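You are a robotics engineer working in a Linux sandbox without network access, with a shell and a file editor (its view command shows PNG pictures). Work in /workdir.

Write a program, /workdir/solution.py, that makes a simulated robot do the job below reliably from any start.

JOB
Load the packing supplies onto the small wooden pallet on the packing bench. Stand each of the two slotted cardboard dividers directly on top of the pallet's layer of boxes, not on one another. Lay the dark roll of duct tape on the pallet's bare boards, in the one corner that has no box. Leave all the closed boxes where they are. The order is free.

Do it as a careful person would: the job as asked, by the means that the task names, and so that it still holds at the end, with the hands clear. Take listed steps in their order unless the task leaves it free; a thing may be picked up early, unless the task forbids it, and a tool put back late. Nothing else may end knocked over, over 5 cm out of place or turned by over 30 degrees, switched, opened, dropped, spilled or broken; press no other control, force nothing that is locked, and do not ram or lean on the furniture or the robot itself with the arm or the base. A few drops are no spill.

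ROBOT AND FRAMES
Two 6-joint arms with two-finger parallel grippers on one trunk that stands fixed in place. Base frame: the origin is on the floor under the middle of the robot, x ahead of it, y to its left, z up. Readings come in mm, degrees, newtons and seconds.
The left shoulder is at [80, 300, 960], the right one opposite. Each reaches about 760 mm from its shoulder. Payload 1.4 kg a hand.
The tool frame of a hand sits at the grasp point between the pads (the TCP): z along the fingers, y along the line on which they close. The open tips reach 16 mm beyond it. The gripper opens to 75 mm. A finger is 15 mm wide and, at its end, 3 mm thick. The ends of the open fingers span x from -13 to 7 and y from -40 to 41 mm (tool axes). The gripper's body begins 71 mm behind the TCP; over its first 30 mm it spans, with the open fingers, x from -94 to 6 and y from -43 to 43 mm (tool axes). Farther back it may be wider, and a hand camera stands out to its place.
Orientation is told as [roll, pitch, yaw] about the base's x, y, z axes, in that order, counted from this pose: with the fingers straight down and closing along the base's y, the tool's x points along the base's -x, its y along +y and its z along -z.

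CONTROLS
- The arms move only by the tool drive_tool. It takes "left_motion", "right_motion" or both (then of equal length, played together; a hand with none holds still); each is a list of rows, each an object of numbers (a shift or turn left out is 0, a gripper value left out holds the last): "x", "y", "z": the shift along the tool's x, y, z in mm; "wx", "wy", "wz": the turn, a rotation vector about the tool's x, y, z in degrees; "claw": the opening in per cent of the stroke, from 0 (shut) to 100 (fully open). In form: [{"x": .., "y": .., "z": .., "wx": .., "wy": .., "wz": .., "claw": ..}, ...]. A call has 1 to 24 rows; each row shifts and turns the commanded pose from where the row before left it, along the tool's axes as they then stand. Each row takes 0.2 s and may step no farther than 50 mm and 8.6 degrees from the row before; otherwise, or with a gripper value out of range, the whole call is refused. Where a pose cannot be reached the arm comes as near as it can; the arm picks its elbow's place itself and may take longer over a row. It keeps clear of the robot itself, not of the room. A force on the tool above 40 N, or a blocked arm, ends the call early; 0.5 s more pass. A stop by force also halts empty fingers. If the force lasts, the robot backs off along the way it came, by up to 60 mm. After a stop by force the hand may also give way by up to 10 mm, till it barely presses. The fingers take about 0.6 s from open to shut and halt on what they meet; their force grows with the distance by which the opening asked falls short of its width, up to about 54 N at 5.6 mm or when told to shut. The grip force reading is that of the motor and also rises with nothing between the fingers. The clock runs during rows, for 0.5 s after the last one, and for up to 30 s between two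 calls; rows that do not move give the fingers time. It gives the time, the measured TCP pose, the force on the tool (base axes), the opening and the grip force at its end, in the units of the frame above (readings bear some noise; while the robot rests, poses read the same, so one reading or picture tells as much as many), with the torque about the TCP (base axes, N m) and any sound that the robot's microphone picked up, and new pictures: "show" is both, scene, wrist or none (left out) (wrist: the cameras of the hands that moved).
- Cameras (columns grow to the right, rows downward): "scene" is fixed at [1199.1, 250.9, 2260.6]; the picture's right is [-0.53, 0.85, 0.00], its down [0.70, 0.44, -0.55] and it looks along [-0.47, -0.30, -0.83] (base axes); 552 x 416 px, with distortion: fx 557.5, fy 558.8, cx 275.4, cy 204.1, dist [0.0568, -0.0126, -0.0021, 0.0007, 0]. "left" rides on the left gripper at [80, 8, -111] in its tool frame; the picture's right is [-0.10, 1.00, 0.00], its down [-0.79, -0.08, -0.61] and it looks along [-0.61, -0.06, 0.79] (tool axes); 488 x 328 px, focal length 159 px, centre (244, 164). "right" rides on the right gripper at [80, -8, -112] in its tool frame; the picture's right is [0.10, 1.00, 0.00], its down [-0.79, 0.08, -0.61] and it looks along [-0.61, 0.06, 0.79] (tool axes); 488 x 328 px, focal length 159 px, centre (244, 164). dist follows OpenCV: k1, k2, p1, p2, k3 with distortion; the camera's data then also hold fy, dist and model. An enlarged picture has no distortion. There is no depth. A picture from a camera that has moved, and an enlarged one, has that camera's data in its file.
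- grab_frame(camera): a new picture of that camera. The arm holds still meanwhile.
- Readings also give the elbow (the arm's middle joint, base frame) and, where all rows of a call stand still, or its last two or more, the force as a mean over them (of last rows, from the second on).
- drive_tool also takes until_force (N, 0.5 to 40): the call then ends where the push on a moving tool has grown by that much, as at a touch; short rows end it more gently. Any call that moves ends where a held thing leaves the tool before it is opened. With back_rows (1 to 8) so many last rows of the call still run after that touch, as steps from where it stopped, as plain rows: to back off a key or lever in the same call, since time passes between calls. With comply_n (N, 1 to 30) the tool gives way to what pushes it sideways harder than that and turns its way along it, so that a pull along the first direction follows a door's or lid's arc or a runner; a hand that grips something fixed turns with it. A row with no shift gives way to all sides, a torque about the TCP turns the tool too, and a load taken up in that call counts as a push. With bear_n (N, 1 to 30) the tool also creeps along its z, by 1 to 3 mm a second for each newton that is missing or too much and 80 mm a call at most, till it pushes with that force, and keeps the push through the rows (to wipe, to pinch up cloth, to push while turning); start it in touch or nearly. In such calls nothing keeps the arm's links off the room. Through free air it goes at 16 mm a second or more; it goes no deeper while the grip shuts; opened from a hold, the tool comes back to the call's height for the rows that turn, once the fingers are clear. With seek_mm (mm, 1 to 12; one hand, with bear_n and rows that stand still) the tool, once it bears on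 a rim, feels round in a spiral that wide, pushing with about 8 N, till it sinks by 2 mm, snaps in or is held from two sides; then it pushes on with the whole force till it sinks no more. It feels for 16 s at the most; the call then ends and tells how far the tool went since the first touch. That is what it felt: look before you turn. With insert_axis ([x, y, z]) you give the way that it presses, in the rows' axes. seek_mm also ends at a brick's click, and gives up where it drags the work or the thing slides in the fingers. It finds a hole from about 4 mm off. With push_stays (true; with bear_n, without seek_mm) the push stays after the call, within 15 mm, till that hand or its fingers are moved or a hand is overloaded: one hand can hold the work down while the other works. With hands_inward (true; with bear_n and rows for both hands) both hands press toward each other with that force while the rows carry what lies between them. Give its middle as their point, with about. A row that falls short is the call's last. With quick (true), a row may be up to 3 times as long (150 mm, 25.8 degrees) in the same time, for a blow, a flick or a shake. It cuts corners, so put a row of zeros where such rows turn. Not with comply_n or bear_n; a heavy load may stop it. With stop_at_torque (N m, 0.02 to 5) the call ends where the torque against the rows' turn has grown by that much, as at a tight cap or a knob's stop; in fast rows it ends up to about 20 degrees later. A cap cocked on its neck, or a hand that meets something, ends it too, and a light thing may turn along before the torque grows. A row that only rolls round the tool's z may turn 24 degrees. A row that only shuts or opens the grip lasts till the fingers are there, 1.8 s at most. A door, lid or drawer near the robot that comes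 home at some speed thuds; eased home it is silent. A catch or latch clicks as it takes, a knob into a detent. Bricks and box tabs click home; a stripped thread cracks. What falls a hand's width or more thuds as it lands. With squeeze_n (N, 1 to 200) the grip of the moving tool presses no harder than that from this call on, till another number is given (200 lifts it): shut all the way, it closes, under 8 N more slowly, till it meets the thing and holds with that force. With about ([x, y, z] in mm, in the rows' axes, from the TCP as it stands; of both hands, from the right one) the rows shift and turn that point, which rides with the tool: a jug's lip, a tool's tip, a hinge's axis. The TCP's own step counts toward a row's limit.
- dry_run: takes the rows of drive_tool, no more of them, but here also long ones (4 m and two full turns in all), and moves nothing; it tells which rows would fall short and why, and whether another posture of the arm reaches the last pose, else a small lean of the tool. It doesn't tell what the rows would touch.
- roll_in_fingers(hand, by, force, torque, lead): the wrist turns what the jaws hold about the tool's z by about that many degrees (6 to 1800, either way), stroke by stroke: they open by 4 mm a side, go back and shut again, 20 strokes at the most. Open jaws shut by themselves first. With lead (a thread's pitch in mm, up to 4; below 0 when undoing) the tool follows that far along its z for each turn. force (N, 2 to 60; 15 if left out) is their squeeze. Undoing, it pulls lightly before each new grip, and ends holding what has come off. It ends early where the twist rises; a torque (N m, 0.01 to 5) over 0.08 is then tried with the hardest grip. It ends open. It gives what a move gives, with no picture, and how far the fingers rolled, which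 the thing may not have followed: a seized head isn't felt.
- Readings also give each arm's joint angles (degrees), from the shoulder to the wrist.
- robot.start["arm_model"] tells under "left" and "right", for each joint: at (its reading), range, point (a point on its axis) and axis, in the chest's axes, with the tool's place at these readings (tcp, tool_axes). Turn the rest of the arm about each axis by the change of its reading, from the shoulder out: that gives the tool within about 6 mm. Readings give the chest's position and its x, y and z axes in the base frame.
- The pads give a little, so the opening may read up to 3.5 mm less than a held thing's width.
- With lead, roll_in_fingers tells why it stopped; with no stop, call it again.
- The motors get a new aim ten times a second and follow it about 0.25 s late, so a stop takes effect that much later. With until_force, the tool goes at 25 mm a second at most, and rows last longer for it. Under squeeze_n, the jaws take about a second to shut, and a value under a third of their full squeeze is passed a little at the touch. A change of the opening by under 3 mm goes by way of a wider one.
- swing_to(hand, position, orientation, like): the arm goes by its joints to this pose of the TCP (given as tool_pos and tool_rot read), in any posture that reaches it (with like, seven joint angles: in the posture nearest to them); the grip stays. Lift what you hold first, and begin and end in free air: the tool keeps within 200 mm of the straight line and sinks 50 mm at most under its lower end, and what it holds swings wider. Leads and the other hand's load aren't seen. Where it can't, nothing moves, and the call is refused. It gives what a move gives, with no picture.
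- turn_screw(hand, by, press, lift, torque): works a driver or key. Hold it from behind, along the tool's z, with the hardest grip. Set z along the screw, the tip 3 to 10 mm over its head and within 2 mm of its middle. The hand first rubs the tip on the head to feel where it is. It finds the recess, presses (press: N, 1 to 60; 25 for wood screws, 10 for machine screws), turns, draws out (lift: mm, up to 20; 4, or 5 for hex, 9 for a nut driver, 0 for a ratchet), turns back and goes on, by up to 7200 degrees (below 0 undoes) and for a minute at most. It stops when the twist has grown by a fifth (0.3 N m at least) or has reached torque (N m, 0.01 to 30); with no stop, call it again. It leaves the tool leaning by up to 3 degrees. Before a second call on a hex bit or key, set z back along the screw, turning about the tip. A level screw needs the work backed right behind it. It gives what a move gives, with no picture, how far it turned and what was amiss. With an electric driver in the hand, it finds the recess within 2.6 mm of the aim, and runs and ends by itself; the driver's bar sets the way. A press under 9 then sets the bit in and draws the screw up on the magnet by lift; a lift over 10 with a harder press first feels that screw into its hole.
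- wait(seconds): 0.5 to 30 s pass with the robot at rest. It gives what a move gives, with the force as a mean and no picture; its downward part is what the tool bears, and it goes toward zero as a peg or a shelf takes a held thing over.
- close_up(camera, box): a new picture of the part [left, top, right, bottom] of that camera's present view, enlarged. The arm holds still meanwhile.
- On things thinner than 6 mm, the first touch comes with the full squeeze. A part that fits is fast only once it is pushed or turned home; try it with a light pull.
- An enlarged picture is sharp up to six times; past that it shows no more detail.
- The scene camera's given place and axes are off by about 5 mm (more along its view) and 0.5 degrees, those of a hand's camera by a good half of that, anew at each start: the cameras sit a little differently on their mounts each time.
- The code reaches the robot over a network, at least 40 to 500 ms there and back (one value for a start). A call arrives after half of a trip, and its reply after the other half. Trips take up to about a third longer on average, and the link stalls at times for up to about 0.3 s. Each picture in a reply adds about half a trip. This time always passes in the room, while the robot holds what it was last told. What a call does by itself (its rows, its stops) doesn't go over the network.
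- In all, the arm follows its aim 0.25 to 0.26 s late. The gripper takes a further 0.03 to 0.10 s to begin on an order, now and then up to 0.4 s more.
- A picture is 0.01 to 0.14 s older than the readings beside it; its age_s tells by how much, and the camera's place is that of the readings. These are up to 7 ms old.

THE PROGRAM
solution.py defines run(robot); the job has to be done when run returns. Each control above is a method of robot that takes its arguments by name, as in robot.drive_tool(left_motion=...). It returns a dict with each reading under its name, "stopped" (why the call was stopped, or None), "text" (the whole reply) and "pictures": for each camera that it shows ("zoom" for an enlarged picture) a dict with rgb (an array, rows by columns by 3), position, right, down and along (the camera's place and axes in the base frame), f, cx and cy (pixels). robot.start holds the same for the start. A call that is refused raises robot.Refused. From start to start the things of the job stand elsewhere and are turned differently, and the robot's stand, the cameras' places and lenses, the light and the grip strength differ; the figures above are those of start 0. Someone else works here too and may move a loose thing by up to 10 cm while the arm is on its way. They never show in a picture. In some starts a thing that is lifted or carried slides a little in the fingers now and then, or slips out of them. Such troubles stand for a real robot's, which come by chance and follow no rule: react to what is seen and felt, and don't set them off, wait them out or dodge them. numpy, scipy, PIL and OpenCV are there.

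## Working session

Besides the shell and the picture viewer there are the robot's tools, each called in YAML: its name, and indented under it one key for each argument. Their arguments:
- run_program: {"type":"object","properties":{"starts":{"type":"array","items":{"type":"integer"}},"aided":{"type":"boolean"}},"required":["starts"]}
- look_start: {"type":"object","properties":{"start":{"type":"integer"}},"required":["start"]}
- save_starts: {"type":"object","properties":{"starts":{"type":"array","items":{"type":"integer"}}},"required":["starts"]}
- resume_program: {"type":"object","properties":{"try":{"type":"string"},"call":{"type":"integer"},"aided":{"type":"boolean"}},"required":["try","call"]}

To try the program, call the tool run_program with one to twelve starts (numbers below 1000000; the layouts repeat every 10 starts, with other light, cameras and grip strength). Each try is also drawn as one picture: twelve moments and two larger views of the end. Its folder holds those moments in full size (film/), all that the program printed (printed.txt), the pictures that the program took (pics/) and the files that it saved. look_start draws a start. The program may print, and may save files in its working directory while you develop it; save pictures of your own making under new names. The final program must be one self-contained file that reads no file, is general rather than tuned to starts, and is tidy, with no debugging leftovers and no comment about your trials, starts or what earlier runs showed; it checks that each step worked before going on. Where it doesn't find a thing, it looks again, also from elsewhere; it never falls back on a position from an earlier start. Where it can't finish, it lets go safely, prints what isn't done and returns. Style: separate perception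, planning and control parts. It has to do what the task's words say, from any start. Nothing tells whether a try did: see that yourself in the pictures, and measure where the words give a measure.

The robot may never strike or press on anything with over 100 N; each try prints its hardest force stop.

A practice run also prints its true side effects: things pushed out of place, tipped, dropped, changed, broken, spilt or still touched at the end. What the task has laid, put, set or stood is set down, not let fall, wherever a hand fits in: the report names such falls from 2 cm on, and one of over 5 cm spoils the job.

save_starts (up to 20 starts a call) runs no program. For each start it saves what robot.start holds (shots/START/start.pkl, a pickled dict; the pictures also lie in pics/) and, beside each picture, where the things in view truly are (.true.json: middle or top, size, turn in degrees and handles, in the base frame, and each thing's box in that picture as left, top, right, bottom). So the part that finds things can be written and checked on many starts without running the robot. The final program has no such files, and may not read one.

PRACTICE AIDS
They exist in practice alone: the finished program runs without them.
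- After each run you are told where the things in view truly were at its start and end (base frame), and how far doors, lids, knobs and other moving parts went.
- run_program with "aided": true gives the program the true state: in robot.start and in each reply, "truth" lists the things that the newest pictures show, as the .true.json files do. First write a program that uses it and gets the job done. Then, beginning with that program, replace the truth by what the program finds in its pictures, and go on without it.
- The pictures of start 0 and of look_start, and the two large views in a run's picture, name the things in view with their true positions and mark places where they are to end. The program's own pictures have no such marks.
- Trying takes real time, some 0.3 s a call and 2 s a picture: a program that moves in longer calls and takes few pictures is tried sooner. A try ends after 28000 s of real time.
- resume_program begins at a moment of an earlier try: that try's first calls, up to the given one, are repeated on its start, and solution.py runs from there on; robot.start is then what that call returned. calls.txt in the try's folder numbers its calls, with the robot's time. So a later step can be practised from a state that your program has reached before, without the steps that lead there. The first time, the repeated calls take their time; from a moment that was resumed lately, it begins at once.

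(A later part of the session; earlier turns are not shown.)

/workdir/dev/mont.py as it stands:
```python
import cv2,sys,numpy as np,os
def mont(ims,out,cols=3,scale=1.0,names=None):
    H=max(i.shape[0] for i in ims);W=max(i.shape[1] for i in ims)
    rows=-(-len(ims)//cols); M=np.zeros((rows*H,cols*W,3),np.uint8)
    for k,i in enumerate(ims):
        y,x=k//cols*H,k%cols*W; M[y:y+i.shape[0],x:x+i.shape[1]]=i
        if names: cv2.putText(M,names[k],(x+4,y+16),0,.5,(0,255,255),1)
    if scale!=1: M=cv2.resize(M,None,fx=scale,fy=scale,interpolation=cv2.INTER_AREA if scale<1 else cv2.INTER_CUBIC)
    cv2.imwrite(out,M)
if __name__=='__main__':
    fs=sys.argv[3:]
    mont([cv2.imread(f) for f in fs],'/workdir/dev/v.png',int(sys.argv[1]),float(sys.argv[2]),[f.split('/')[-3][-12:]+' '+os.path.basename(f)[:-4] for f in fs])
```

```bash
cd /workdir && cat src/30_world.py src/60_control.py
```

```text
# ======================================================================================
# Perception: what stands where
# ======================================================================================

DIVIDER_SHAPE, TAPE_SHAPE = DividerShape(), TapeShape()
WORK_AREA = [[280, -750], [1050, 750]]


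@dataclass(eq=False)
class Thing:
    shape: object
    pose: Pose = None   # where it was last known to be
    seen: bool = False  # whether the last look bore that out
    tries: int = 0      # how often a hand has gone for it

    @property
    def name(self):
        return self.shape.name

    def solids(self):
        return self.shape.solids(self.pose) if self.pose else []

    def bears(self, other):
        if not other.seen:
            return False
        offset = other.pose.p - self.pose(self.shape.height * Z)
        return abs(offset[2]) < 25 and np.linalg.norm(offset) < 130


def solids_of(things, without=None):
    return [solid for thing in things if thing is not without for solid in thing.solids()]


class Pallet:
    """The pallet with its layer of boxes, and the bench that it stands on."""

    def __init__(self, shape, pose):
        self.shape, self.pose = shape, pose

    @property
    def top(self):
        return self.pose.p[2]

    @property
    def boards(self):
        return self.top - BOX[2]

    @property
    def bench(self):
        return self.boards - PALLET[2]

    @property
    def corner(self):
        """The middle of the free corner, on the boards."""
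        return self.pose([*(self.shape.free * BOX_PITCH), -BOX[2]])

    def boxes(self):
        """The layer as two overlapping blocks that leave out the free corner."""
        free, outer = np.array(self.shape.free), BOX_PITCH + BOX[:2] / 2
        ends = (np.where(np.arange(2) == axis, BOX[:2] / 2, outer) * free for axis in (0, 1))
        return [block(self.pose, [*(-outer * free), -BOX[2]], [*end, 0]) for end in ends]

    def solids(self):
        x, y, _ = PALLET / 2
        under = self.bench - self.top
        bench = block(self.pose, [-x - 50, -1500, under - 60], [1200, 1500, under])
        return self.boxes() + [block(self.pose, [-x, -y, under], [x, y, -BOX[2]]), bench]

    def margin_on_layer(self, pose):
        """How far inside the layer's outline a divider's foot is."""
        points = pose(DIVIDER_SHAPE.foot)
        return -np.min([Block(box.pose, box.half + 1e3 * Z).distance(points) for box in self.boxes()], 0).max()

    def holds(self, thing):
        """Whether a thing was seen to rest where the job wants it."""
        if not thing.seen or thing.pose.tilt > 6:
            return False
        if thing.shape is DIVIDER_SHAPE:
            return abs(thing.pose.p[2] - self.top) < 15 and self.margin_on_layer(thing.pose) > 0
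        off = np.abs((thing.pose.p - self.corner) @ self.pose.R)
        return bool((off < [22, 45, 15]).all())


class Camera:
    """The scene camera, or the camera of a hand."""

    def __init__(self, link, hand=None):
        self.link, self.hand, self.name = link, hand, hand.side if hand else "scene"
        self.correction = ORIGIN  # takes the camera from its stated place to its true one
        self.whole = None

    def look(self):
        if self.hand:
            self.link.call("wait", seconds=0.5)
        picture = self.link.call("grab_frame", camera=self.name)["pictures"][self.name]
        if self.hand:
            self.correction = self.hand.pose @ self.hand.read.inverse()
        self.whole = View(picture, self.correction)
        return self.whole

    def close_up(self, points, margin):
        """A new, enlarged picture of some points, with `margin` mm round them."""
        window = self.whole.window(points, margin * self.whole.focal[0] / max(self.whole.depth(points).mean(), 50))
        return View(self.link.call("close_up", camera=self.name, box=window)["pictures"]["zoom"], self.correction)


class Eyes:
    """Finds the pallet and the things, and tells the arms where they truly are."""

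    def __init__(self, link, hands):
        self.hands, self.scene = hands, Camera(link)
        self.on = {hand: Camera(link, hand) for hand in hands}

    def _arms(self, camera):
        return [hand.fingers() if hand is camera.hand else hand.body() for hand in self.hands]

    def find_pallet(self):
        """The pallet, or None. Levels the scene camera by the layer of boxes."""
        view, arms = self.scene.look(), self._arms(self.scene)
        found = [candidates(LayerShape(), view, top, WORK_AREA, 1, cell=6.0, yaw_step=3.0)[0]
                 for top in range(870, 1300, 40)]
        guess = max(found, key=lambda pair: pair[0])[1]
        shapes = [LayerShape((i, j)) for i in (-1, 1) for j in (-1, 1)]
        fits = [Fitter(shape, guess, [view], freedom(15, 25, 2, 0), arms).best() for shape in shapes]
        shape, fit = max(zip(shapes, fits), key=lambda pair: pair[1].support)
        if not fit.good():
            return None
        views = [self.scene.close_up(fit.pose(shape.points[shape.points[:, 1] * side > -20]), 15) for side in (-1, 1)]
        fit = Fitter(shape, fit.pose, views, freedom(4, 8, 0.5, 0.4), arms).best()
        level = Pose.upright(fit.pose.p, fit.pose.yaw)
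        self.scene.correction = level @ fit.pose.inverse() @ self.scene.correction
        return Pallet(shape, level) if fit.good() else None

    def tie(self, hand, pallet, doubt):
        """Makes a hand's camera and the scene camera, which may be `doubt` mm off, agree on the pallet."""
        layer = Thing(pallet.shape, pallet.pose)
        if not self.follow(hand, layer, [], freedom(doubt, doubt, 0.3, 0.2)):
            return False
        shift = layer.pose.p - pallet.pose.p
        self.scene.correction, pallet.pose = self.scene.correction.shifted(shift), pallet.pose.shifted(shift)
        return True

    def _measure(self, camera, shape, guess, twists, solids, pivot=None, margin=25):
        """Fits a shape in a close-up."""
        if camera.whole.shows(guess(shape.points)).mean() < 0.4:
            return Fit(guess, 0.0, 0.0)
        view = camera.close_up(guess(shape.points), margin)
        fit = Fitter(shape, guess, [view], twists, [*solids, *self._arms(camera)], pivot).best()
        debug_fit("measure", shape, guess, fit, view)
        return fit

    def _search(self, camera, shape, feet, solids, known):
        """The pose of an upright thing of this shape, at any of these heights and not a known one, or None."""
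        view, yaw = camera.whole, 2.0 if shape.symmetry else 0.0
        found = [pair for foot in feet for pair in candidates(shape, view, foot, WORK_AREA, 3, known)]
        fits = [Fitter(shape, pose, [view], freedom(5, 3, yaw, 0), [*solids, *self._arms(camera)]).best()
                for _, pose in sorted(found, key=lambda pair: -pair[0])[:6]]
        debug("rough", shape.name, fits)
        fits = [self._measure(camera, shape, fit.pose, freedom(4, 6, yaw, 1.5), solids)
                for fit in sorted(fits, key=lambda fit: -fit.support)[:3] if fit.good(0.35)]
        fit = best_of(fits, 0.58)
        return fit and fit.pose

    def survey(self, pallet, things, hand=None):
        """Looks for each thing that isn't marked as seen: first where it was, then everywhere."""
        camera = self.on[hand] if hand else self.scene
        camera.look()
        for thing in things:
            if thing.pose and not thing.seen:
                solids = pallet.boxes() + solids_of(things, thing)
                fit = self._measure(camera, thing.shape, thing.pose, freedom(7, 5, 3, 2), solids)
                if fit.good(0.58):
                    thing.pose, thing.seen = fit.pose, True
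        for thing in things:
            if thing.seen:
                continue
            seen = [other for other in things if other.seen]
            alike = [other for other in seen if other.shape is thing.shape]
            if any(abs(other.pose.p[2] - pallet.bench - DIVIDER[2]) < 20 for other in alike):
                pose = alike[0].pose.shifted(-DIVIDER[2] * Z)  # only a divider can bear another at that height
            else:
                feet = [pallet.bench, pallet.bench + BOX[2], pallet.top]
                feet += [pallet.bench + DIVIDER[2]] * (thing.shape is DIVIDER_SHAPE)
                pose = self._search(camera, thing.shape, feet, pallet.boxes() + solids_of(seen), seen)
            if pose:
                thing.pose, thing.seen = pose, True

    def _sight(self, hand, shape, guess, twists, solids=()):
        """Fits a shape in the newest picture of a hand's camera."""
        camera = self.on[hand]
        fit = Fitter(shape, guess, [camera.whole], twists, [*solids, *self._arms(camera)], hand.pose.p).best()
        debug_fit("sight", shape, guess, fit, camera.whole, hand)
        return fit

    def _still_there(self, thing, solids):
        self.scene.look()
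        fit = self._measure(self.scene, thing.shape, thing.pose, freedom(5, 4, 2, 1), solids)
        return fit.good() and fit.pose.distance_to(thing.pose) < 15

    def follow(self, hand, thing, solids, doubt=freedom(5, 5, 1.5, 0.4)):
        """Looks at a resting thing from a hand and corrects the poses of both. False if it isn't there."""
        self.on[hand].look()
        fit = self._sight(hand, thing.shape, thing.pose, np.vstack([hand.doubt(), doubt]), solids)
        if not fit.good(0.5) or (fit.pose.distance_to(thing.pose) > 18 and not self._still_there(thing, solids)):
            return False
        from_hand = hand.pose.inverse() @ fit.pose
        if not hand.learn(fit.pose.twist_to(thing.pose, hand.pose.p), doubt):
            return False
        thing.pose = hand.pose @ from_hand
        return True

    def in_fingers(self, hand, shape, held, solids):
        """How a thing lies in the fingers now: its pose in the tool frame, or None.

        If it has swung so far that it blinds the hand's camera, the scene camera tells the angle.
        """
        guesses, twists = [hand.pose @ swung(held, angle) for angle in (0, *shape.swings)], freedom(7, 7, 6, 6)
        self.on[hand].look()
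        fits = [self._sight(hand, shape, guesses[0], twists)]
        if not fits[0].good(0.7):
            fits += [self._sight(hand, shape, guess, twists) for guess in guesses[1:]]
        fit = best_of(fits, 0.55)
        if fit:
            return hand.pose.inverse() @ fit.pose
        self.scene.look()
        fit = best_of([self._measure(self.scene, shape, guess, twists, solids, hand.pose.p, 40) for guess in guesses], 0.5)
        return fit and swung(held, turn_vector(hand.pose.R.T @ fit.pose.R @ held.R.T)[1])

    def locate_load(self, hand, shape, held, solids, trust):
        """Finds a held thing with the scene camera and corrects the hand's pose by this share of the error."""
        guess, doubt = hand.pose @ held, freedom(3, 3, 1, 1)
        self.scene.look()
        fit = self._measure(self.scene, shape, guess, np.vstack([hand.doubt() / 1.5, doubt]), solids, hand.pose.p, 40)
        return fit.good(0.5) and hand.learn(trust * guess.twist_to(fit.pose, hand.pose.p), doubt / 2)


# ======================================================================================
# Control
# ======================================================================================

STROKE = 75.0
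JOINT_DOUBT = np.array([1.2, 1.0, 1.2, 3.0, 2.2, 2.5])  # how far the joints may truly be from their readings
FRICTION = np.array([0.2, 0.7, 0.4, 0.45, 0.2, 0.25])   # how far a joint trails its command while it moves
MOST_SAG = np.array([1.5, 3.0, 2.5, 5.5, 3.0, 3.0])     # how far weight may hold a joint off its command
FINE_JOINTS = [0, 3, 4, 5]                              # shoulder and elbow stick and jump; these don't


def miss(tool, aim):
    """How far a tool is off its aim. Along and between the fingers it counts half, and a few degrees don't."""
    return np.linalg.norm(aim.local(tool.p) * [1, 0.5, 0.5]) + 2 * max(tool.angle_to(aim) - 3, 0)


class Setback(Exception):
    """A step didn't work as meant; the job looks again and goes on from what it sees."""


class Link:
    """Calls the robot's controls and keeps the newest readings."""

    def __init__(self, robot):
        self.robot, self.readings = robot, dict(robot.start)

    def call(self, control, **arguments):
        try:
            reply = getattr(self.robot, control)(**arguments)
        except self.robot.Refused as refusal:
            raise Setback(f"{control} was refused: {refusal}") from None
        self.readings.update(reply)
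        return reply


class Hand:
    """One arm with its gripper. Poses given to it and told by it are true ones, as far as the cameras have shown."""

    def __init__(self, link, side):
        self.link, self.side = link, side
        self.nominal = Arm(link.robot.start, side)  # the arm as the readings tell it
        self.arm = Arm(link.robot.start, side)      # the arm with its joints' offsets
        self.command = self.joints                  # the soft joints trail this
        self.sag = np.zeros(6)                      # by this much apart from friction

    def _reading(self, name):
        return self.link.readings[f"{self.side}_{name}"]

    @property
    def read(self):
        spin = Rotation.from_euler("xyz", self._reading("tool_rot"), degrees=True).as_matrix()
        return Pose(np.array(self._reading("tool_pos"), float), spin @ FINGERS_DOWN)

    @property
    def joints(self):
        return self.nominal.joints(self.read)

    @property
    def pose(self):
        return self.arm.pose(self.joints)

    @property
    def opening(self):
        return self._reading("opening")

    def holds(self, widths):
        """Whether the fingers squeeze something this wide; if they have gone slack, they are shut again first."""
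        for _ in range(3):
            if self._reading("finger_force") > 25:
                break
            self.set_opening(0)
        return widths[0] < self.opening < widths[1]

    def body(self):
        return self.arm.body(self.joints, self.opening)

    def fingers(self):
        """The parts of the hand that its own camera has in view."""
        balls = self.arm.hand_balls(self.opening)[:-2]
        return Balls(self.pose(balls[:, :3]), balls[:, 3])

    def doubt(self):
        """Twists about the tool's place that the joints' doubt amounts to."""
        return self.arm.twists(self.joints) * JOINT_DOUBT[:, None]

    def learn(self, twist, other_doubt):
        """Takes the joints' share of a seen error into their offsets. False if it is too large to be theirs."""
        shares = np.linalg.lstsq(np.vstack([self.doubt(), other_doubt]).T, twist, rcond=None)[0]
        debug("learn", self.side, twist, np.linalg.norm(shares), (self.nominal.zero - self.arm.zero + JOINT_DOUBT * shares[:6]) * self.arm.sign)
        if np.linalg.norm(shares) > 4.5:
            return False
        self.arm.zero = self.arm.zero - JOINT_DOUBT * shares[:6]
        return True

    def _drive(self, rows, **options):
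        stopped = self.link.call("drive_tool", **{f"{self.side}_motion": rows}, **options)["stopped"]
        if stopped:
            self.command = self.joints
            raise Setback(f"the {self.side} hand was stopped: {stopped}")

    def _steer(self, command, step):
        """Takes the command evenly to these joint angles, by rows of up to `step` mm."""
        poses = [self.nominal.pose(joints) for joints in self.nominal.sweep(self.command, command, step, 1.5 + step / 5)]
        rows = [dict(zip(("x", "y", "z", "wx", "wy", "wz"), map(float, (*a.local(b.p), *turn_vector(a.R.T @ b.R)))))
                for a, b in zip(poses, poses[1:])]
        self.command = command
        for first in range(0, len(rows), 24):
            self._drive(rows[first:first + 24])

    def _move_joints(self, wanted, step):
        """One move toward joint angles, with the command as far beyond them as the joints will trail."""
        before = self.joints
        self.sag = np.clip(self.sag, self.command - before - FRICTION, self.command - before + FRICTION)
        self.sag = np.clip(self.sag, -MOST_SAG, MOST_SAG)
        lead = self.sag + np.clip(2 * (wanted - before), -FRICTION, FRICTION)
        self._steer(np.clip(wanted + lead, self.arm.low + 1, self.arm.high - 1), step)
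        if (np.abs(self.command - self.joints) > MOST_SAG + 3).any():
            self.command = self.joints + self.sag  # the robot has given up a command that it couldn't follow
            raise Setback(f"the {self.side} hand fell short of its way")
        moved = self.joints - before
        felt = self.command - self.joints - FRICTION * np.sign(moved)
        self.sag = np.where(np.abs(moved) > 1.0, (self.sag + felt) / 2, self.sag)

    def _nudge(self, pose, step, within):
        """One move toward a pose; the fine joints alone make it if they can come near enough."""
        trimmed, weight = self.joints, np.array([0.7, 0.7, 0.7, 1, 1, 1])
        error = self.pose.twist_to(pose, self.pose.p) * weight
        trimmed[FINE_JOINTS] += np.linalg.lstsq((self.arm.twists(trimmed)[FINE_JOINTS] * weight).T, error, rcond=None)[0]
        self._move_joints(trimmed if miss(self.arm.pose(trimmed), pose) < within else self.arm.joints(pose), step)

    def travel(self, way):
        """Passes through postures without fine correction."""
        for joints in way[1:]:
            self._move_joints(joints, 27.0)

    def reach(self, pose, within, stride=25.0):
        """Goes straight to a pose in strides, correcting after each, and as near as it can."""
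        start = self.pose
        twist = start.twist_to(pose, start.p)
        count = int(max(np.linalg.norm(twist[3:]), 3 * np.linalg.norm(twist[:3])) / stride) + 1
        for share in np.arange(1, count) / count:
            self._nudge(start.turned(share * twist[:3], start.p).shifted(share * twist[3:]), stride / 2.5, 2.0)
        for _ in range(6):
            if miss(self.pose, pose) < within:
                return
            self._nudge(pose, stride / 2.5, min(0.8 * within, 3.0))

    def press_down(self, depth, step=3.0):
        """Lowers the tool by up to `depth`, till it no longer follows the command. True if it was held up."""
        start, lead, heights = self.pose, self.command - self.joints, [self.pose.p[2]]
        for drop in np.arange(step, depth + step, step):
            self._steer(self.arm.joints(start.shifted(-drop * Z)) + lead, step)
            heights.append(self.pose.p[2])
            if len(heights) > 4 and heights[-5] - heights[-1] < step:
                return True
        return False

    def set_opening(self, opening, squeeze=200.0):
        self._drive([{"claw": float(np.clip(100 * opening / STROKE, 0, 100))}], squeeze_n=squeeze)
```

```bash
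cd /workdir && cat src/40_arm.py; ls runs; ls dev; cat dev/slides.py
```

```text
# ======================================================================================
# Planning: the arm and its paths
# ======================================================================================

LEAST_BEND = np.radians(10)  # the arm's own control falters with a straighter elbow


def six(joints):
    """The six joints that an arm has, of the seven that readings list."""
    return np.delete(np.array(joints, float), 2, axis=0)


def tool_axes(heading, pitch):
    """Tool axes with the fingers swung `pitch` up from straight down toward `heading`, closing level."""
    return turn(heading * Z) @ turn(-pitch * Y) @ FINGERS_DOWN


class Arm:
    """Closed-form kinematics: a yaw joint, three pitch joints, a sideways joint and a roll joint."""

    def __init__(self, start, side):
        model = start["arm_model"][side]
        points, axes = six(model["point"]) + start["chest position"], six(model["axis"])
        tcp = np.array(model["tcp"]) + start["chest position"]
        tool = Rotation.from_matrix(np.array(model["tool_axes"]).T).as_matrix()
        wrist = points[4] + axes[4] * ((points[5] - points[4]) @ axes[4])
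        self.base = np.array([*points[0, :2], points[1, 2]])
        self.lengths = np.linalg.norm(np.diff([self.base, *points[1:4], wrist], axis=0), axis=1)
        self.offset = (tcp - wrist) @ tool
        self.low, self.high = six(model["range"]).T
        angles = self._angles(tcp, tool)[0]
        left = turn(angles[0] * Z) @ Y
        sideways = np.cross(wrist - points[3], left)
        self.sign = np.sign(np.einsum("jk,jk->j", axes, [Z, left, left, left, sideways, tool[:, 2]]))
        self.zero = six(model["at"]) - self.sign * angles
        self.camera = Pose(tcp, tool).local(start["pictures"][side]["position"])

    def _angles(self, p, R):
        lead, upper, fore, link = self.lengths
        wrist = p - R @ self.offset - self.base
        heading = np.arctan2(wrist[..., 1], wrist[..., 0])
        ahead = np.stack([np.cos(heading), np.sin(heading), 0 * heading], -1)
        z = R[..., 2]
        pitch = np.arctan2((z * ahead).sum(-1), z[..., 2])
        pitch = np.where(pitch < -np.pi / 2, pitch + 2 * np.pi, pitch)
        sideways = np.arcsin(np.clip((z * np.cross(Z, ahead)).sum(-1), -1, 1))
        x = np.cos(pitch)[..., None] * ahead - np.sin(pitch)[..., None] * Z
        roll = np.arctan2((R[..., 0] * np.cross(z, x)).sum(-1), (R[..., 0] * x).sum(-1))
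        out = np.linalg.norm(wrist[..., :2], axis=-1) - lead - link * np.sin(pitch)
        up = wrist[..., 2] - link * np.cos(pitch)
        span = np.hypot(out, up)
        bend = np.arccos(np.clip((span ** 2 - upper ** 2 - fore ** 2) / (2 * upper * fore), -1, np.cos(LEAST_BEND)))
        shoulder = np.arctan2(out, up) - np.arctan2(fore * np.sin(bend), upper + fore * np.cos(bend))
        angles = np.stack([heading, shoulder, bend, pitch - shoulder - bend, sideways, roll], -1)
        return np.degrees(angles), (upper + fore) * np.cos(LEAST_BEND / 2) - span

    def solve(self, p, R):
        """Joint angles for poses, or for the nearest in reach, and the slack left of reach (mm) and range (degrees)."""
        angles, spare = self._angles(p, R)
        joints = self.zero + self.sign * angles
        return joints, np.minimum(spare, np.minimum(joints - self.low, self.high - joints).min(-1))

    def joints(self, pose):
        return self.solve(pose.p, pose.R)[0]

    def chain(self, joints):
        """Shoulder, elbow, wrist pitch joint and wrist, the tool's place and its axes."""
        angles = np.radians((joints - self.zero) * self.sign)[..., None]
        heading, sideways, roll = angles[..., 0, :], angles[..., 4, :], angles[..., 5, :]
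        ahead = np.cos(heading) * X + np.sin(heading) * Y
        pitches = np.cumsum(angles[..., 1:4, :], axis=-2)
        ways = np.sin(pitches) * ahead[..., None, :] + np.cos(pitches) * Z
        links = np.concatenate([ahead[..., None, :], ways], -2) * self.lengths[:, None]
        points = self.base + np.cumsum(links, axis=-2)
        z = np.cos(sideways) * ways[..., 2, :] + np.sin(sideways) * np.cross(Z, ahead)
        x = np.cos(pitches[..., 2, :]) * ahead - np.sin(pitches[..., 2, :]) * Z
        x = np.cos(roll) * x + np.sin(roll) * np.cross(z, x)
        R = np.stack([x, np.cross(z, x), z], -1)
        return points, points[..., 3, :] + R @ self.offset, R

    def pose(self, joints):
        return Pose(*self.chain(joints)[1:])

    def sweep(self, start, end, step, turn_step):
        """Postures from one to another, evenly spaced so that the tool's steps are no larger than these."""
        _, p, R = self.chain(np.linspace(start, end, 9))
        shifts, turns = np.diff(p, axis=0), turn_vector(R[1:] @ np.swapaxes(R[:-1], 1, 2))
        longest = np.linalg.norm([shifts / step, turns / turn_step], axis=-1).max()
        return np.linspace(start, end, int(8 * longest) + 2)

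    def twists(self, joints):
        """For each joint, the twist about the tool's place that one degree of it makes."""
        pose = self.pose(joints)
        return np.array([10 * pose.twist_to(self.pose(joints + nudge), pose.p) for nudge in np.eye(6) / 10])

    def hand_balls(self, opening):
        """Fingers, gripper body, wrist and camera as rows of place in the tool frame and radius."""
        finger = [[-3, 2, 10, 6], [-4, 4, -4, 9], [-8, 6, -20, 12], [-13, 8, -38, 16], [-18, 10, -58, 20]]
        balls = [[x, side * (opening / 2 + y), z, r] for x, y, z, r in finger for side in (-1, 1)]
        balls += [[x, y, -84, 20] for x in (-12, -45, -78) for y in (-32, 0, 32)]
        balls += [[-44, 0, -125, 34], [-44, 0, -166, 38], [-100, 0, -166, 38], [*self.camera, 16], [40, 0, -125, 12]]
        return np.array(balls, float)

    def body(self, joints, opening):
        """The arm with its hand as spheres, for one posture or for each of many."""
        points, p, R = self.chain(joints)
        shares = np.linspace(0, 1, 6)[1:, None]
        links = [points[..., k:k + 1, :] * (1 - shares) + points[..., k + 1:k + 2, :] * shares for k in (0, 1)]
        hand = self.hand_balls(opening)
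        centres = np.concatenate([*links, p[..., None, :] + hand[:, :3] @ np.swapaxes(R, -1, -2)], -2)
        return Balls(centres, np.concatenate([np.full(10, 42.0), hand[:, 3]]))


class Space:
    """Where one arm may move: among these solids, with this opening and perhaps a load (points in the tool frame).

    A way is a list of postures; on each leg between two of them all joints turn evenly.
    `hazard` tells for places of the load how bad it would be to lose it there.
    """

    def __init__(self, arm, solids, opening, load=None, hazard=None):
        self.arm, self.solids, self.opening, self.hazard = arm, solids, opening, hazard
        self.load = np.zeros((0, 3)) if load is None else load
        self.rng = np.random.default_rng(0)

    def gaps(self, joints):
        """For one posture or each of many, how far each part of the arm and the load is from the nearest solid."""
        body, (_, p, R) = self.arm.body(joints, self.opening), self.arm.chain(joints)
        points = np.concatenate([body.centres, p[..., None, :] + self.load @ np.swapaxes(R, -1, -2)], -2)
        radii = np.concatenate([body.radii, np.zeros(len(self.load))])
        return np.min([solid.distance(points) for solid in self.solids], 0) - radii

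    def room(self, poses):
        """The least slack and the least gap of the arm at these poses; no gap if one is out of reach."""
        joints, slack = self.arm.solve(np.array([pose.p for pose in poses]), np.array([pose.R for pose in poses]))
        return slack.min(), self.gaps(joints).min() if slack.min() > 0 else 0.0

    def passable(self, way):
        return self._clear(way, self._test(way[0], way[-1], 15.0))

    def route(self, start, goal):
        """A clear way from one posture to another, or None."""
        for margin in (35.0, 20.0, 10.0):
            free = self._test(start, goal, margin)
            way = [start, goal] if self._clear([start, goal], free) else self._connect(start, goal, free)
            if way:
                return self._improve(way, free)
        return None

    def _test(self, start, goal, margin):
        """A test for postures: `margin` off all solids, or toward the way's ends as far off as these are."""
        ends = [(self.arm.pose(joints).p, self.gaps(joints)) for joints in (start, goal)]
        growth = np.r_[np.full(len(ends[0][1]) - len(self.load), 0.12), np.full(len(self.load), 0.3)]

        def free(joints):
            p, least = self.arm.chain(joints)[1], margin
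            for place, gaps in ends:
                away = np.linalg.norm(p - place, axis=1)
                least = np.minimum(least, gaps - 2 + growth * np.maximum(away - 25, 0)[:, None])
            return (self.gaps(joints) >= least).all(1)
        return free

    def _clear(self, way, free):
        return all(free(self.arm.sweep(a, b, 15.0, 4.0)).all() for a, b in zip(way, way[1:]))

    def _cost(self, start, end):
        """How long and how hazardous a leg is, or each of many."""
        _, p, R = self.arm.chain(np.linspace(start, end, 5))
        length = np.linalg.norm(np.diff(p, axis=0), axis=-1).sum(0) + np.linalg.norm(end - start, axis=-1)
        hazard = self.hazard(p + R @ self.load.mean(0)).mean(0) if self.hazard else 0.0
        return (40 + length) * (1 + hazard)

    def _near(self, joints, scale, rise=0.0):
        """Random postures near these, as far as they are well in reach; a load stays as level as it is."""
        _, p, R = self.arm.chain(joints)
        spread = scale * self.rng.normal([0, 0, rise, 0, 0], [80, 70, 70, 12, 12], (len(joints), 5))
        R = turn(spread[:, 3:4] * Z) @ R @ turn(spread[:, 4:] * Y * (len(self.load) == 0))
        joints, slack = self.arm.solve(p + spread[:, :3], R)
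        return joints[slack > 6]

    def _connect(self, start, goal, free):
        """A cheap way by random stops (A*, testing each leg only when it comes up), or None."""
        shares, scales = self.rng.uniform([-0.2, 0.3], [1.2, 1.3], (4000, 2)).T[..., None]
        stops = self._near(start + np.clip(shares, 0, 1) * (goal - start), scales, rise=80.0)
        stops = stops[free(stops)]
        spaced = np.sort(np.unique(self.arm.chain(stops)[1] // 45, axis=0, return_index=True)[1])
        stops = np.vstack([start, goal, stops[spaced[:300]]])
        to_goal, queue, reached = self._cost(stops, goal), [(0.0, 0.0, [0])], set()
        while queue:
            _, cost, way = heapq.heappop(queue)
            if way[-1] in reached or not self._clear(stops[way[-2:]], free):
                continue
            if way[-1] == 1:
                return list(stops[way])
            reached.add(way[-1])
            costs = cost + self._cost(stops[way[-1]], stops)
            for k in {1, *np.argsort(costs)[:30]} - reached:
                heapq.heappush(queue, (costs[k] + to_goal[k] * (k != 1), costs[k], way + [k]))
        return None

    def _improve(self, way, free):
        """Drops the stops that a way can do without, and shifts the others while that makes it cheaper."""
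        for scale in (0.5, 0.3, 0.3, 0.15, 0.15):
            for k in range(len(way) - 2, 0, -1):
                before, after = way[k - 1], way[k + 1]
                stops = np.vstack([way[k], self._near(np.tile(way[k], (40, 1)), scale)])
                costs = self._cost(before, stops) + self._cost(stops, after)
                if self._cost(before, after) < costs[0] and self._clear([before, after], free):
                    del way[k]
                    continue
                better = [stops[i] for i in np.argsort(costs) if costs[i] < costs[0]]
                way[k] = next((stop for stop in better if self._clear([before, stop, after], free)), way[k])
        return way


002_start0
003_start0
004_start0
005_start0
006_start1
006_start13
006_start2
006_start4
006_start5
007_start1
007_start13
007_start4
007_start5
008_start1
009_start1
010_start1
010_start11
011_start1
011_start13
011_start20
011_start21
011_start22
011_start23
011_start24
011_start25
011_start26
011_start27
011_start28
011_start29
012_start1
012_start26
012_start30
012_start31
012_start32
012_start33
012_start34
012_start35
012_start36
012_start37
012_start38
012_start39
013_start26
014_start26
014_start31
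014_start40
014_start41
014_start42
014_start43
014_start44
014_start45
014_start46
014_start47
014_start48
014_start49
015_start15
015_start5
015_start55
016_start0
016_start2
base0.py
build.sh
devlib.py
e1.py
e2.py
e3.py
e4.py
kin.py
m0.png
m1.png
m2.png
mont.py
slides.py
t1.py
t10.py
t11.py
t12.py
t13.py
t14.py
t2.py
t3.py
t4.py
t5.py
t6.py
t7.py
t8.py
t9.py
v.png
import sys,glob,re
import numpy as np
for f in sorted(sum((glob.glob(f'/workdir/runs/{a}*/debug.txt') for a in sys.argv[1:]),[])):
    out=[]; cur=None; kind=None
    for l in open(f):
        m=re.match(r'\d+ plan (\w+) .*pitch ([\d.]+)',l)
        if m: kind,p0=m[1],float(m[2])
        m=re.search(r'tcp in thing \[(.*)\]',l)
        if m: last=[float(x) for x in m[1].split()]
        m=re.match(r'(\d+) grip ([\d.]+) ',l)
        if m: cur=[f"{kind[0]}{p0:.0f} w{float(m[2]):.0f}"]; out.append(cur); prev=(last[2],p0); t0=int(m[1])
        m=re.match(r'(\d+) held ([\d.]+) [\d.]+ \[(.*)\] pitch ([\d.]+)',l)
        if m:
            z,p=float(m[3].split()[2]),float(m[4])
            if abs(z-prev[0])>3.5 or abs(p-prev[1])>5: cur.append(f"@{int(m[1])-t0} dz{z-prev[0]:+.0f} dp{p-prev[1]:+.0f}")
            prev=(z,p)
        if 'PRINT Setback' in l and cur is not None and ('left the tool' in l or 'slipped' in l or 'missed' in l): cur.append(f"@{int(l.split()[0])-t0} LOST")
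    print(f.split('/')[3],' | '.join(' '.join(c) for c in out))
```

```bash
cd /workdir && sed -n 118,150p runs/015_start55/calls.txt | cut -c1-220; grep -n "" runs/015_start55/debug.txt | sed -n 60,130p | cut -c1-220
```

```text
118 206.1 s drive_tool
119 208.1 s drive_tool
120 209.4 s wait
121 209.8 s grab_frame
122 212.3 s drive_tool
123 214.4 s drive_tool
124 216.6 s drive_tool
125 219.5 s drive_tool
126 220.9 s wait
127 221.3 s grab_frame
128 222.3 s grab_frame
129 222.8 s close_up
130 224.9 s drive_tool
131 226.5 s drive_tool
132 227.7 s drive_tool
133 228.2 s close_up
134 229.8 s wait
135 230.1 s grab_frame
136 232.3 s drive_tool
137 232.7 s close_up
138 234.2 s wait
139 234.8 s grab_frame
140 236.6 s drive_tool
141 238.1 s wait
142 238.5 s grab_frame
143 239.4 s grab_frame
144 240.0 s close_up
145 242.0 s drive_tool
146 244.0 s drive_tool
147 246.1 s drive_tool
148 246.4 s close_up
149 248.0 s wait
150 248.4 s grab_frame
60:133 learn right [-0.  -0.3 -0.  -0.9  0.2  0. ] 0.53 [-0.7 -2.   1.9 -3.2  0.3 -1.6]
61:133 hover [-2.9 -3.  35.9] 1.29
62:139 sight 19 divider <[ 660.1 -441.7 1093.2] yaw -0.6 tilt 2.4 s 0.89 n 26> moved [ 0.2 -0.4 -0.1] tcp in thing [-38.5 -40.8 118.8]
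63:139 held 0.70 2.44 [-38.5 -40.8 118.8] pitch 97.54 95.00
64:139 measure 20 divider <[ 659.7 -440.  1093.1] yaw -0.3 tilt 2.1 s 0.89 n 55> moved [-0.4  1.7 -0.1]
65:139 learn right [-0.  -0.1  0.1 -0.3  0.5 -0.1] 0.21 [-0.7 -2.1  2.1 -3.3  0.4 -1.6]
66:139 hover [-3.5 -0.1 24.2] 2.39
67:153 down True [-8.2 -1.6  0.2]
68:153 TRUE ([653.0, -436.0, 1149.0], -90.0, 3) ([570.0, 179.0, 935.0], -90.0, 0)
69:160 new way False
70:160 route right [ 259. -537. 1240.]
71:164 measure 21 divider <[ 653.8 -442.6 1065. ] yaw 0.4 tilt 0.4 s 0.89 n 54> moved [-6.9  0.  -5.8]
72:164 measure 22 divider <[572.4 177.9 860.7] yaw 0.4 tilt 0.1 s 0.82 n 70> moved [-0.4 -0.4  1. ]
73:164 measure 23 tape <[780.7 198.4 966.5] yaw 0.0 tilt 0.1 s 0.87 n 79> moved [-0.2  0.   0.3]
74:164 survey divider True [ 653.8 -442.6 1065. ] 0; divider True [572.4 177.9 860.7] 0; tape True [780.7 198.4 966.5] 0;
75:164 plan divider [572.4 177.9 860.7] right [-52. -41. 118.] pitch 80.00 [ 723.2 -191.  1069.1] 0.08
76:169 new way False
77:169 route right [ 331. -404. 1198.] [ 406.  136. 1009.]
78:180 sight 24 divider <[585.5 168.4 860.1] yaw 0.0 tilt 0.8 s 0.86 n 50> moved [13.1 -9.5 -0.6] tcp in thing [-183.   -28.2  144.3]
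79:180 learn right [ -0.6  -0.5   0.3 -14.2   9.9  -0.6] 1.65 [ 0.9 -1.9  2.1 -3.7 -0.4 -2.2]
80:180 plan divider [574.5 177.5 861. ] right [-52. -41. 118.] pitch 80.00 [ 723.2 -191.  1069.1] 0.08
81:184 new way False
82:184 route right [ 409.  134. 1010.]
83:185 sight 25 divider <[576.6 174.9 861.3] yaw 0.8 tilt 0.5 s 0.91 n 49> moved [ 2.1 -2.6  0.4] tcp in thing [-170.3  -38.3  136.8]
84:185 learn right [-0.1 -0.3  0.2 -2.6  2.5 -1. ] 0.46 [ 1.2 -1.7  2.2 -4.2 -0.7 -2.5]
85:190 sight 26 divider <[574.  178.9 861.7] yaw 1.2 tilt 0.4 s 0.81 n 49> moved [-0.8  1.9  0.3] tcp in thing [-112.8  -43.4  118.9]
86:190 learn right [ 0.1 -0.1 -0.2  0.3 -1.8 -0.7] 0.28 [ 1.2 -1.7  2.3 -4.4 -0.9 -2.4]
87:197 sight 27 divider <[576.  178.5 862.7] yaw 1.0 tilt 0.7 s 0.77 n 39> moved [0.9 1.  0.9] tcp in thing [-53.4 -42.3 117.2]
88:197 learn right [ 0.3 -0.3 -0.2 -1.5 -1.5 -1.4] 0.54 [ 1.2 -1.7  2.5 -4.9 -1.3 -2.2]
89:197 grip miss [-1.4 -1.3 -0.8] [ 0.5 -0.3 -0.1] thing [576.4 178.5 862.5]
90:197 TRUE ([647.0, -437.0, 1145.0], -90.0, 0) ([570.0, 179.0, 935.0], -90.0, 0)
91:202 grip 0.70 54.10
92:208 sight 28 divider <[566.1 176.6 877.3] yaw -0.2 tilt 5.0 s 0.85 n 26> moved [-12.6  -1.2  -7.7] tcp in thing [-50.4 -40.7 121.8]
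93:208 held 0.70 5.02 [-50.4 -40.7 121.8] pitch 84.87 84.87
94:208 route right [ 498.  114. 1100.] [ 496.   30. 1215.] [ 565.  -59. 1231.] [ 673. -232. 1223.]
95:220 sight 29 divider <[ 761.5 -167.9 1137.2] yaw 4.4 tilt 14.5 s 0.20 n 38> moved [29.8  5.3 11.2] tcp in thing [-62.6 -40.1 126.4]
96:220 held 0.70 5.32 [-50.4 -40.7 121.8] pitch 84.87 84.87
97:220 measure 30 divider <[ 727.6 -191.2 1116.4] yaw -0.1 tilt 3.9 s 0.07 n 55> moved [ -4.3 -17.5 -10. ]
98:220 hover [ 8.7 17.4 57.3] 5.32
99:228 PRINT Setback: the right hand fell short of its way.
100:228 TRUE ([647.0, -439.0, 1145.0], -89.0, 0) ([648.0, -184.0, 1175.0], -89.0, 52)
101:228 sight 31 divider <[ 745.8 -205.  1120.3] yaw -0.9 tilt 8.4 s 0.20 n 35> moved [ 21.  -23.1  -1.6] tcp in thing [-59.2 -37.1 124. ]
102:228 held 1.10 3.75 [-50.4 -40.7 121.8] pitch 84.87 84.87
103:228 new way False
104:228 route right [ 673. -232. 1223.]
105:232 PRINT Setback: the right hand was stopped: stopped in row 1 (right hand): the arm was blocked; the commanded pose is now the measured one.
106:232 TRUE ([647.0, -440.0, 1145.0], -89.0, 0) ([647.0, -181.0, 1177.0], -88.0, 51)
107:232 sight 32 divider <[ 719.8 -185.2 1124.7] yaw 0.4 tilt 1.7 s 0.37 n 27> moved [ -5.5 -11.7  -4.1] tcp in thing [-53.6 -37.3 118.5]
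108:232 held 0.70 5.16 [-50.4 -40.7 121.8] pitch 84.87 84.87
109:232 new way False
110:232 route right [ 673. -232. 1223.]
111:237 sight 33 divider <[ 715.6 -175.1 1126.3] yaw 4.3 tilt 6.0 s 0.28 n 26> moved [-9.6  2.5  1. ] tcp in thing [-39.4 -39.1 122. ]
112:237 held 0.70 4.07 [-50.4 -40.7 121.8] pitch 84.87 84.87
113:237 measure 34 divider <[ 717.9 -200.3 1108.5] yaw -0.7 tilt 2.8 s 0.07 n 55> moved [ -7.4 -22.8 -16.4]
114:237 hover [ 2.2 13.5 55.8] 4.07
115:246 PRINT Setback: the right hand was stopped: stopped in row 3 (right hand): the arm was blocked; the commanded pose is now the measured one.
116:246 TRUE ([647.0, -440.0, 1145.0], -89.0, 0) ([648.0, -181.0, 1177.0], -88.0, 50)
117:246 sight 35 divider <[ 738.5 -182.5 1130.3] yaw 0.1 tilt 5.9 s 0.25 n 35> moved [11.5 -8.8  1. ] tcp in thing [-56.5 -38.2 121.8]
118:246 held 0.70 5.03 [-50.4 -40.7 121.8] pitch 84.87 84.87
119:246 new way False
120:246 route right [ 518.   31. 1228.] [ 499.   60. 1200.] [ 527.  137. 1017.]
121:258 sight 36 divider <[568.1 178.4 942.4] yaw 3.5 tilt 2.6 s 0.27 n 30> moved [-13.3   1.4  15.4] tcp in thing [-45.4 -40.4 103.9]
122:258 held 0.70 3.39 [-50.4 -40.7 121.8] pitch 84.87 84.87
123:258 measure 37 divider <[563.  153.5 888.3] yaw -3.0 tilt 3.9 s 0.27 n 60> moved [-18.3 -23.7 -38.8]
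124:258 hover [ 5.  -1.3 64.6] 3.39
125:269 PRINT Setback: the right hand was stopped: stopped in row 2 (right hand): the arm was blocked; the commanded pose is now the measured one.
126:269 TRUE ([646.0, -440.0, 1145.0], -89.0, 0) ([516.0, 177.0, 975.0], -91.0, 52)
127:282 new way False
128:282 route right [ 404.   14. 1079.] [ 259. -537. 1240.]
129:292 measure 38 divider <[ 653.1 -445.4 1065. ] yaw 1.0 tilt 0.3 s 0.89 n 54> moved [-0.6 -2.8  0. ]
130:292 measure 39 divider <[584.7 188.7 934.9] yaw 0.1 tilt 0.4 s 0.11 n 69> moved [-5.6  3.9  3.1]
```

```bash
cd /workdir && cat dev/t5.py; cat dev/t11.py; cat dev/devlib.py
```

```text
exec(open('/workdir/dev/devlib.py').read())
debug=lambda *a:None
class FR:
    def __init__(s,i): s.start=start(i)
def setpose(h,P):
    h.link.readings[h.side+'_tool_pos']=P.p; h.link.readings[h.side+'_tool_rot']=Rotation.from_matrix(P.R@FINGERS_DOWN).as_euler('xyz',degrees=True)
def setup(i):
    T=truth(i); job=Job(FR(i))
    for h in job.hands: h.travel=lambda way,h=h: setpose(h,h.arm.pose(way[-1]))
    for h in job.hands: job.park(h)
    pal=np.array([o for o in T if o['name']=='pallet stack'][0]['top'])
    job.pallet=Pallet(LayerShape((-1,1)),Pose.upright(pal)); job.planner=Planner(job.hands,job.pallet,job.things)
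    d=pal+[-90,480,-60]; tp=np.array([o for o in T if 'tape' in o['name']][0]['centre'])-[0,0,24]
    for t,p in zip(job.things,(d,d-[0,0,150],tp)): t.pose,t.seen=Pose.upright(p),True
    job.planner.note_supplies()
    return job
def show(h,way,held=ORIGIN):
    if way is None: return 'NO WAY'
    q=np.vstack([h.arm.sweep(a,b,15,4) for a,b in zip(way,way[1:])]); P=[h.arm.pose(k)@held for k in q]
    return f"{[(h.arm.pose(k)@held).p.round().astype(int).tolist() for k in way[1:-1]]} n{len(q)}"+(f" tilt {max(p.tilt for p in P):.0f} minx {min(p.p[0] for p in P):.0f} maxz {max(p.p[2] for p in P):.0f}" if held is not ORIGIN else '')
def trial(job,t,tag):
    t0=time.time(); m=job.planner.plan(t,job.hands)
    if m is None: print(tag,t.name,'NONE',t.pose.p); return None
    if not m.place: print(tag,"hook"); return
    h=m.hand; tool=t.pose@m.grip.pose; pl=m.place@m.grip.pose; J=h.arm.joints; t1=time.time()
    r1=job.space(h).route(h.joints,J(t.pose@m.grip.stages[0].pose)); t2=time.time()
    hold=Hold(h,t,m.grip,m.grip.pose.inverse()); h.link.readings[h.side+'_opening']=2
    r2=job.space(h,hold).route(J(t.pose@m.grip.then),J(hold.over(m.place))); t3=time.time()
    h.link.readings[h.side+'_opening']=50; old=t.pose; t.pose=m.place
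    r3=job.space(h).route(J(m.place@m.grip.stages[1].pose),h.joints)
    print(tag,t.name,old.p,h.side,m.grip.pose.p,'pitch',round(180-tool.tilt),'slack',round(float(h.arm.solve(tool.p,tool.R)[1])),'->',job.pallet.pose.local(m.place.p),round(bearing(pl.R[:,2])),'\n    ',show(h,r1),'|',show(h,r2,hold.held),'|',show(h,r3),np.diff([t0,t1,t2,t3,time.time()]))
    return m
if __name__=='__main__':
  for i in map(int,sys.argv[1:]):
    job=setup(i)
    for t in job.things: trial(job,t,i)
exec(open('/workdir/dev/t5.py').read().split("if __name__")[0])
job=setup(1)
for pal in ([510,-300],[560,-200],[560,-250],[560,-350],[610,-200],[610,-250],[610,-300],[610,-350],[660,-200],[660,-250],[660,-300],[660,-350],[710,-250],[710,-300]):
    pal=np.array([*pal,1070.]); job.pallet.pose=Pose.upright(pal); d=pal+[-90,480,-60]
    for t,p in zip(job.things,(d,d-[0,0,150],pal+[120,480,-100])): t.pose,t.seen=Pose.upright(p),True
    job.planner.stands=[]; job.planner.note_supplies(); out=[]; t0=time.time()
    for t in job.things[:2]:
        o=''
        for k in range(3):
            m=job.planner.plan(t,job.hands)
            if m is None: o+=' NONE'; t.pose=job.planner.goals(t)[0]; break
            t.pose=m.place; o+=f" {m.hand.side[0]}{m.grip.pitch:.0f}>{job.pallet.pose.local(m.place.p).round().astype(int).tolist()}y{m.place.yaw:.0f}"
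            if job.pallet.holds(t): break
        out.append(o)
    t=job.things[2]
    for off in ([-14,50],[0,0],[14,0],[14,-50]):
        t.pose=Pose.upright(pal+[120+off[0],480+off[1],-100]); job.planner.stands=[]; job.planner.note_supplies(); o=''
        for k in range(3):
            m=job.planner.plan(t,job.hands)
            if m is None: o+=' NONE'; break
            o+=f" {m.hand.side[0]}{m.grip.pitch:.0f}"
            if m.place: t.pose=m.place
            else: o+='hook'; t.pose=t.pose.shifted(-32*unit((t.pose.p-m.hand.arm.base)*[1,1,0]))
            if job.pallet.holds(t): break
        out.append(o)
    print(pal[:2],'|'.join(out),round(time.time()-t0))
import sys,pickle,json,time,glob,os; sys.path.insert(0,'/workdir/dev')
from mont import mont
for f in sorted(glob.glob('/workdir/src/[0-8]*.py')): exec(compile(open(f).read(),f,'exec'))
np.set_printoptions(precision=1,suppress=True)
def start(i): return pickle.load(open(f'/workdir/shots/{i}/start.pkl','rb'))
def truth(i): return json.load(open(f'/workdir/shots/{i}/pics/000_scene.true.json'))['things']
def loadpic(f):
    p=json.load(open(f[:-4]+'.json')); p['rgb']=cv2.imread(f)[:,:,::-1].copy(); return p
def draw(view,items,k=1):
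    im=cv2.resize(view.rgb[:,:,::-1],None,fx=k,fy=k,interpolation=cv2.INTER_CUBIC).copy()
    for shape,pose,col in items:
        e=shape.seen_from(pose.local(view.pose.p))
        e=e[view.depth(pose(middles(e)))>15]
        a=(view.project(pose(e[:,:3]))+.5)*k-.5; b=(view.project(pose(e[:,3:6]))+.5)*k-.5
        for p,q in zip(a,b):
            p,q=p+(q-p)*.25,p+(q-p)*.75
            if np.abs([p,q]).max()<5000: cv2.line(im,tuple((p*16).astype(int)),tuple((q*16).astype(int)),col,1,cv2.LINE_AA,4)
    return im
def draw_support(view,shape,pose,solids,k=2):
    im=cv2.resize(view.rgb[:,:,::-1],None,fx=k,fy=k,interpolation=cv2.INTER_CUBIC).copy()
    o=Outline(shape,pose,view,solids)
    if len(o.points):
        st,off=o.crossings(); b=(st*np.exp(-0.5*(off/1.3)**2)).max(1)
        for p,q,v in zip((o.start+.5)*k-.5,(o.end+.5)*k-.5,b):
            p,q=p+(q-p)*.3,p+(q-p)*.7
            cv2.line(im,tuple((p*16).astype(int)),tuple((q*16).astype(int)),(0,int(255*v),int(255*(1-v))),1,cv2.LINE_AA,4)
    return im
JD=np.array([1.2,1.0,1.2,3.0,2.2,2.5])
def mount(s,side):
    arm=Arm(s,side)
    read=Pose(np.array(s[side+'_tool_pos'],float),Rotation.from_euler('xyz',s[side+'_tool_rot'],degrees=True).as_matrix()@FINGERS_DOWN)
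    return arm, read.inverse()@View(s['pictures'][side]).pose
def doubt(arm,tool):
    q=arm.solve(tool.p,tool.R)[0]; p0=arm.pose(q)
    return np.array([p0.twist_to(arm.pose(q+0.1*d),p0.p)*10 for d in np.diag(JD)])
```

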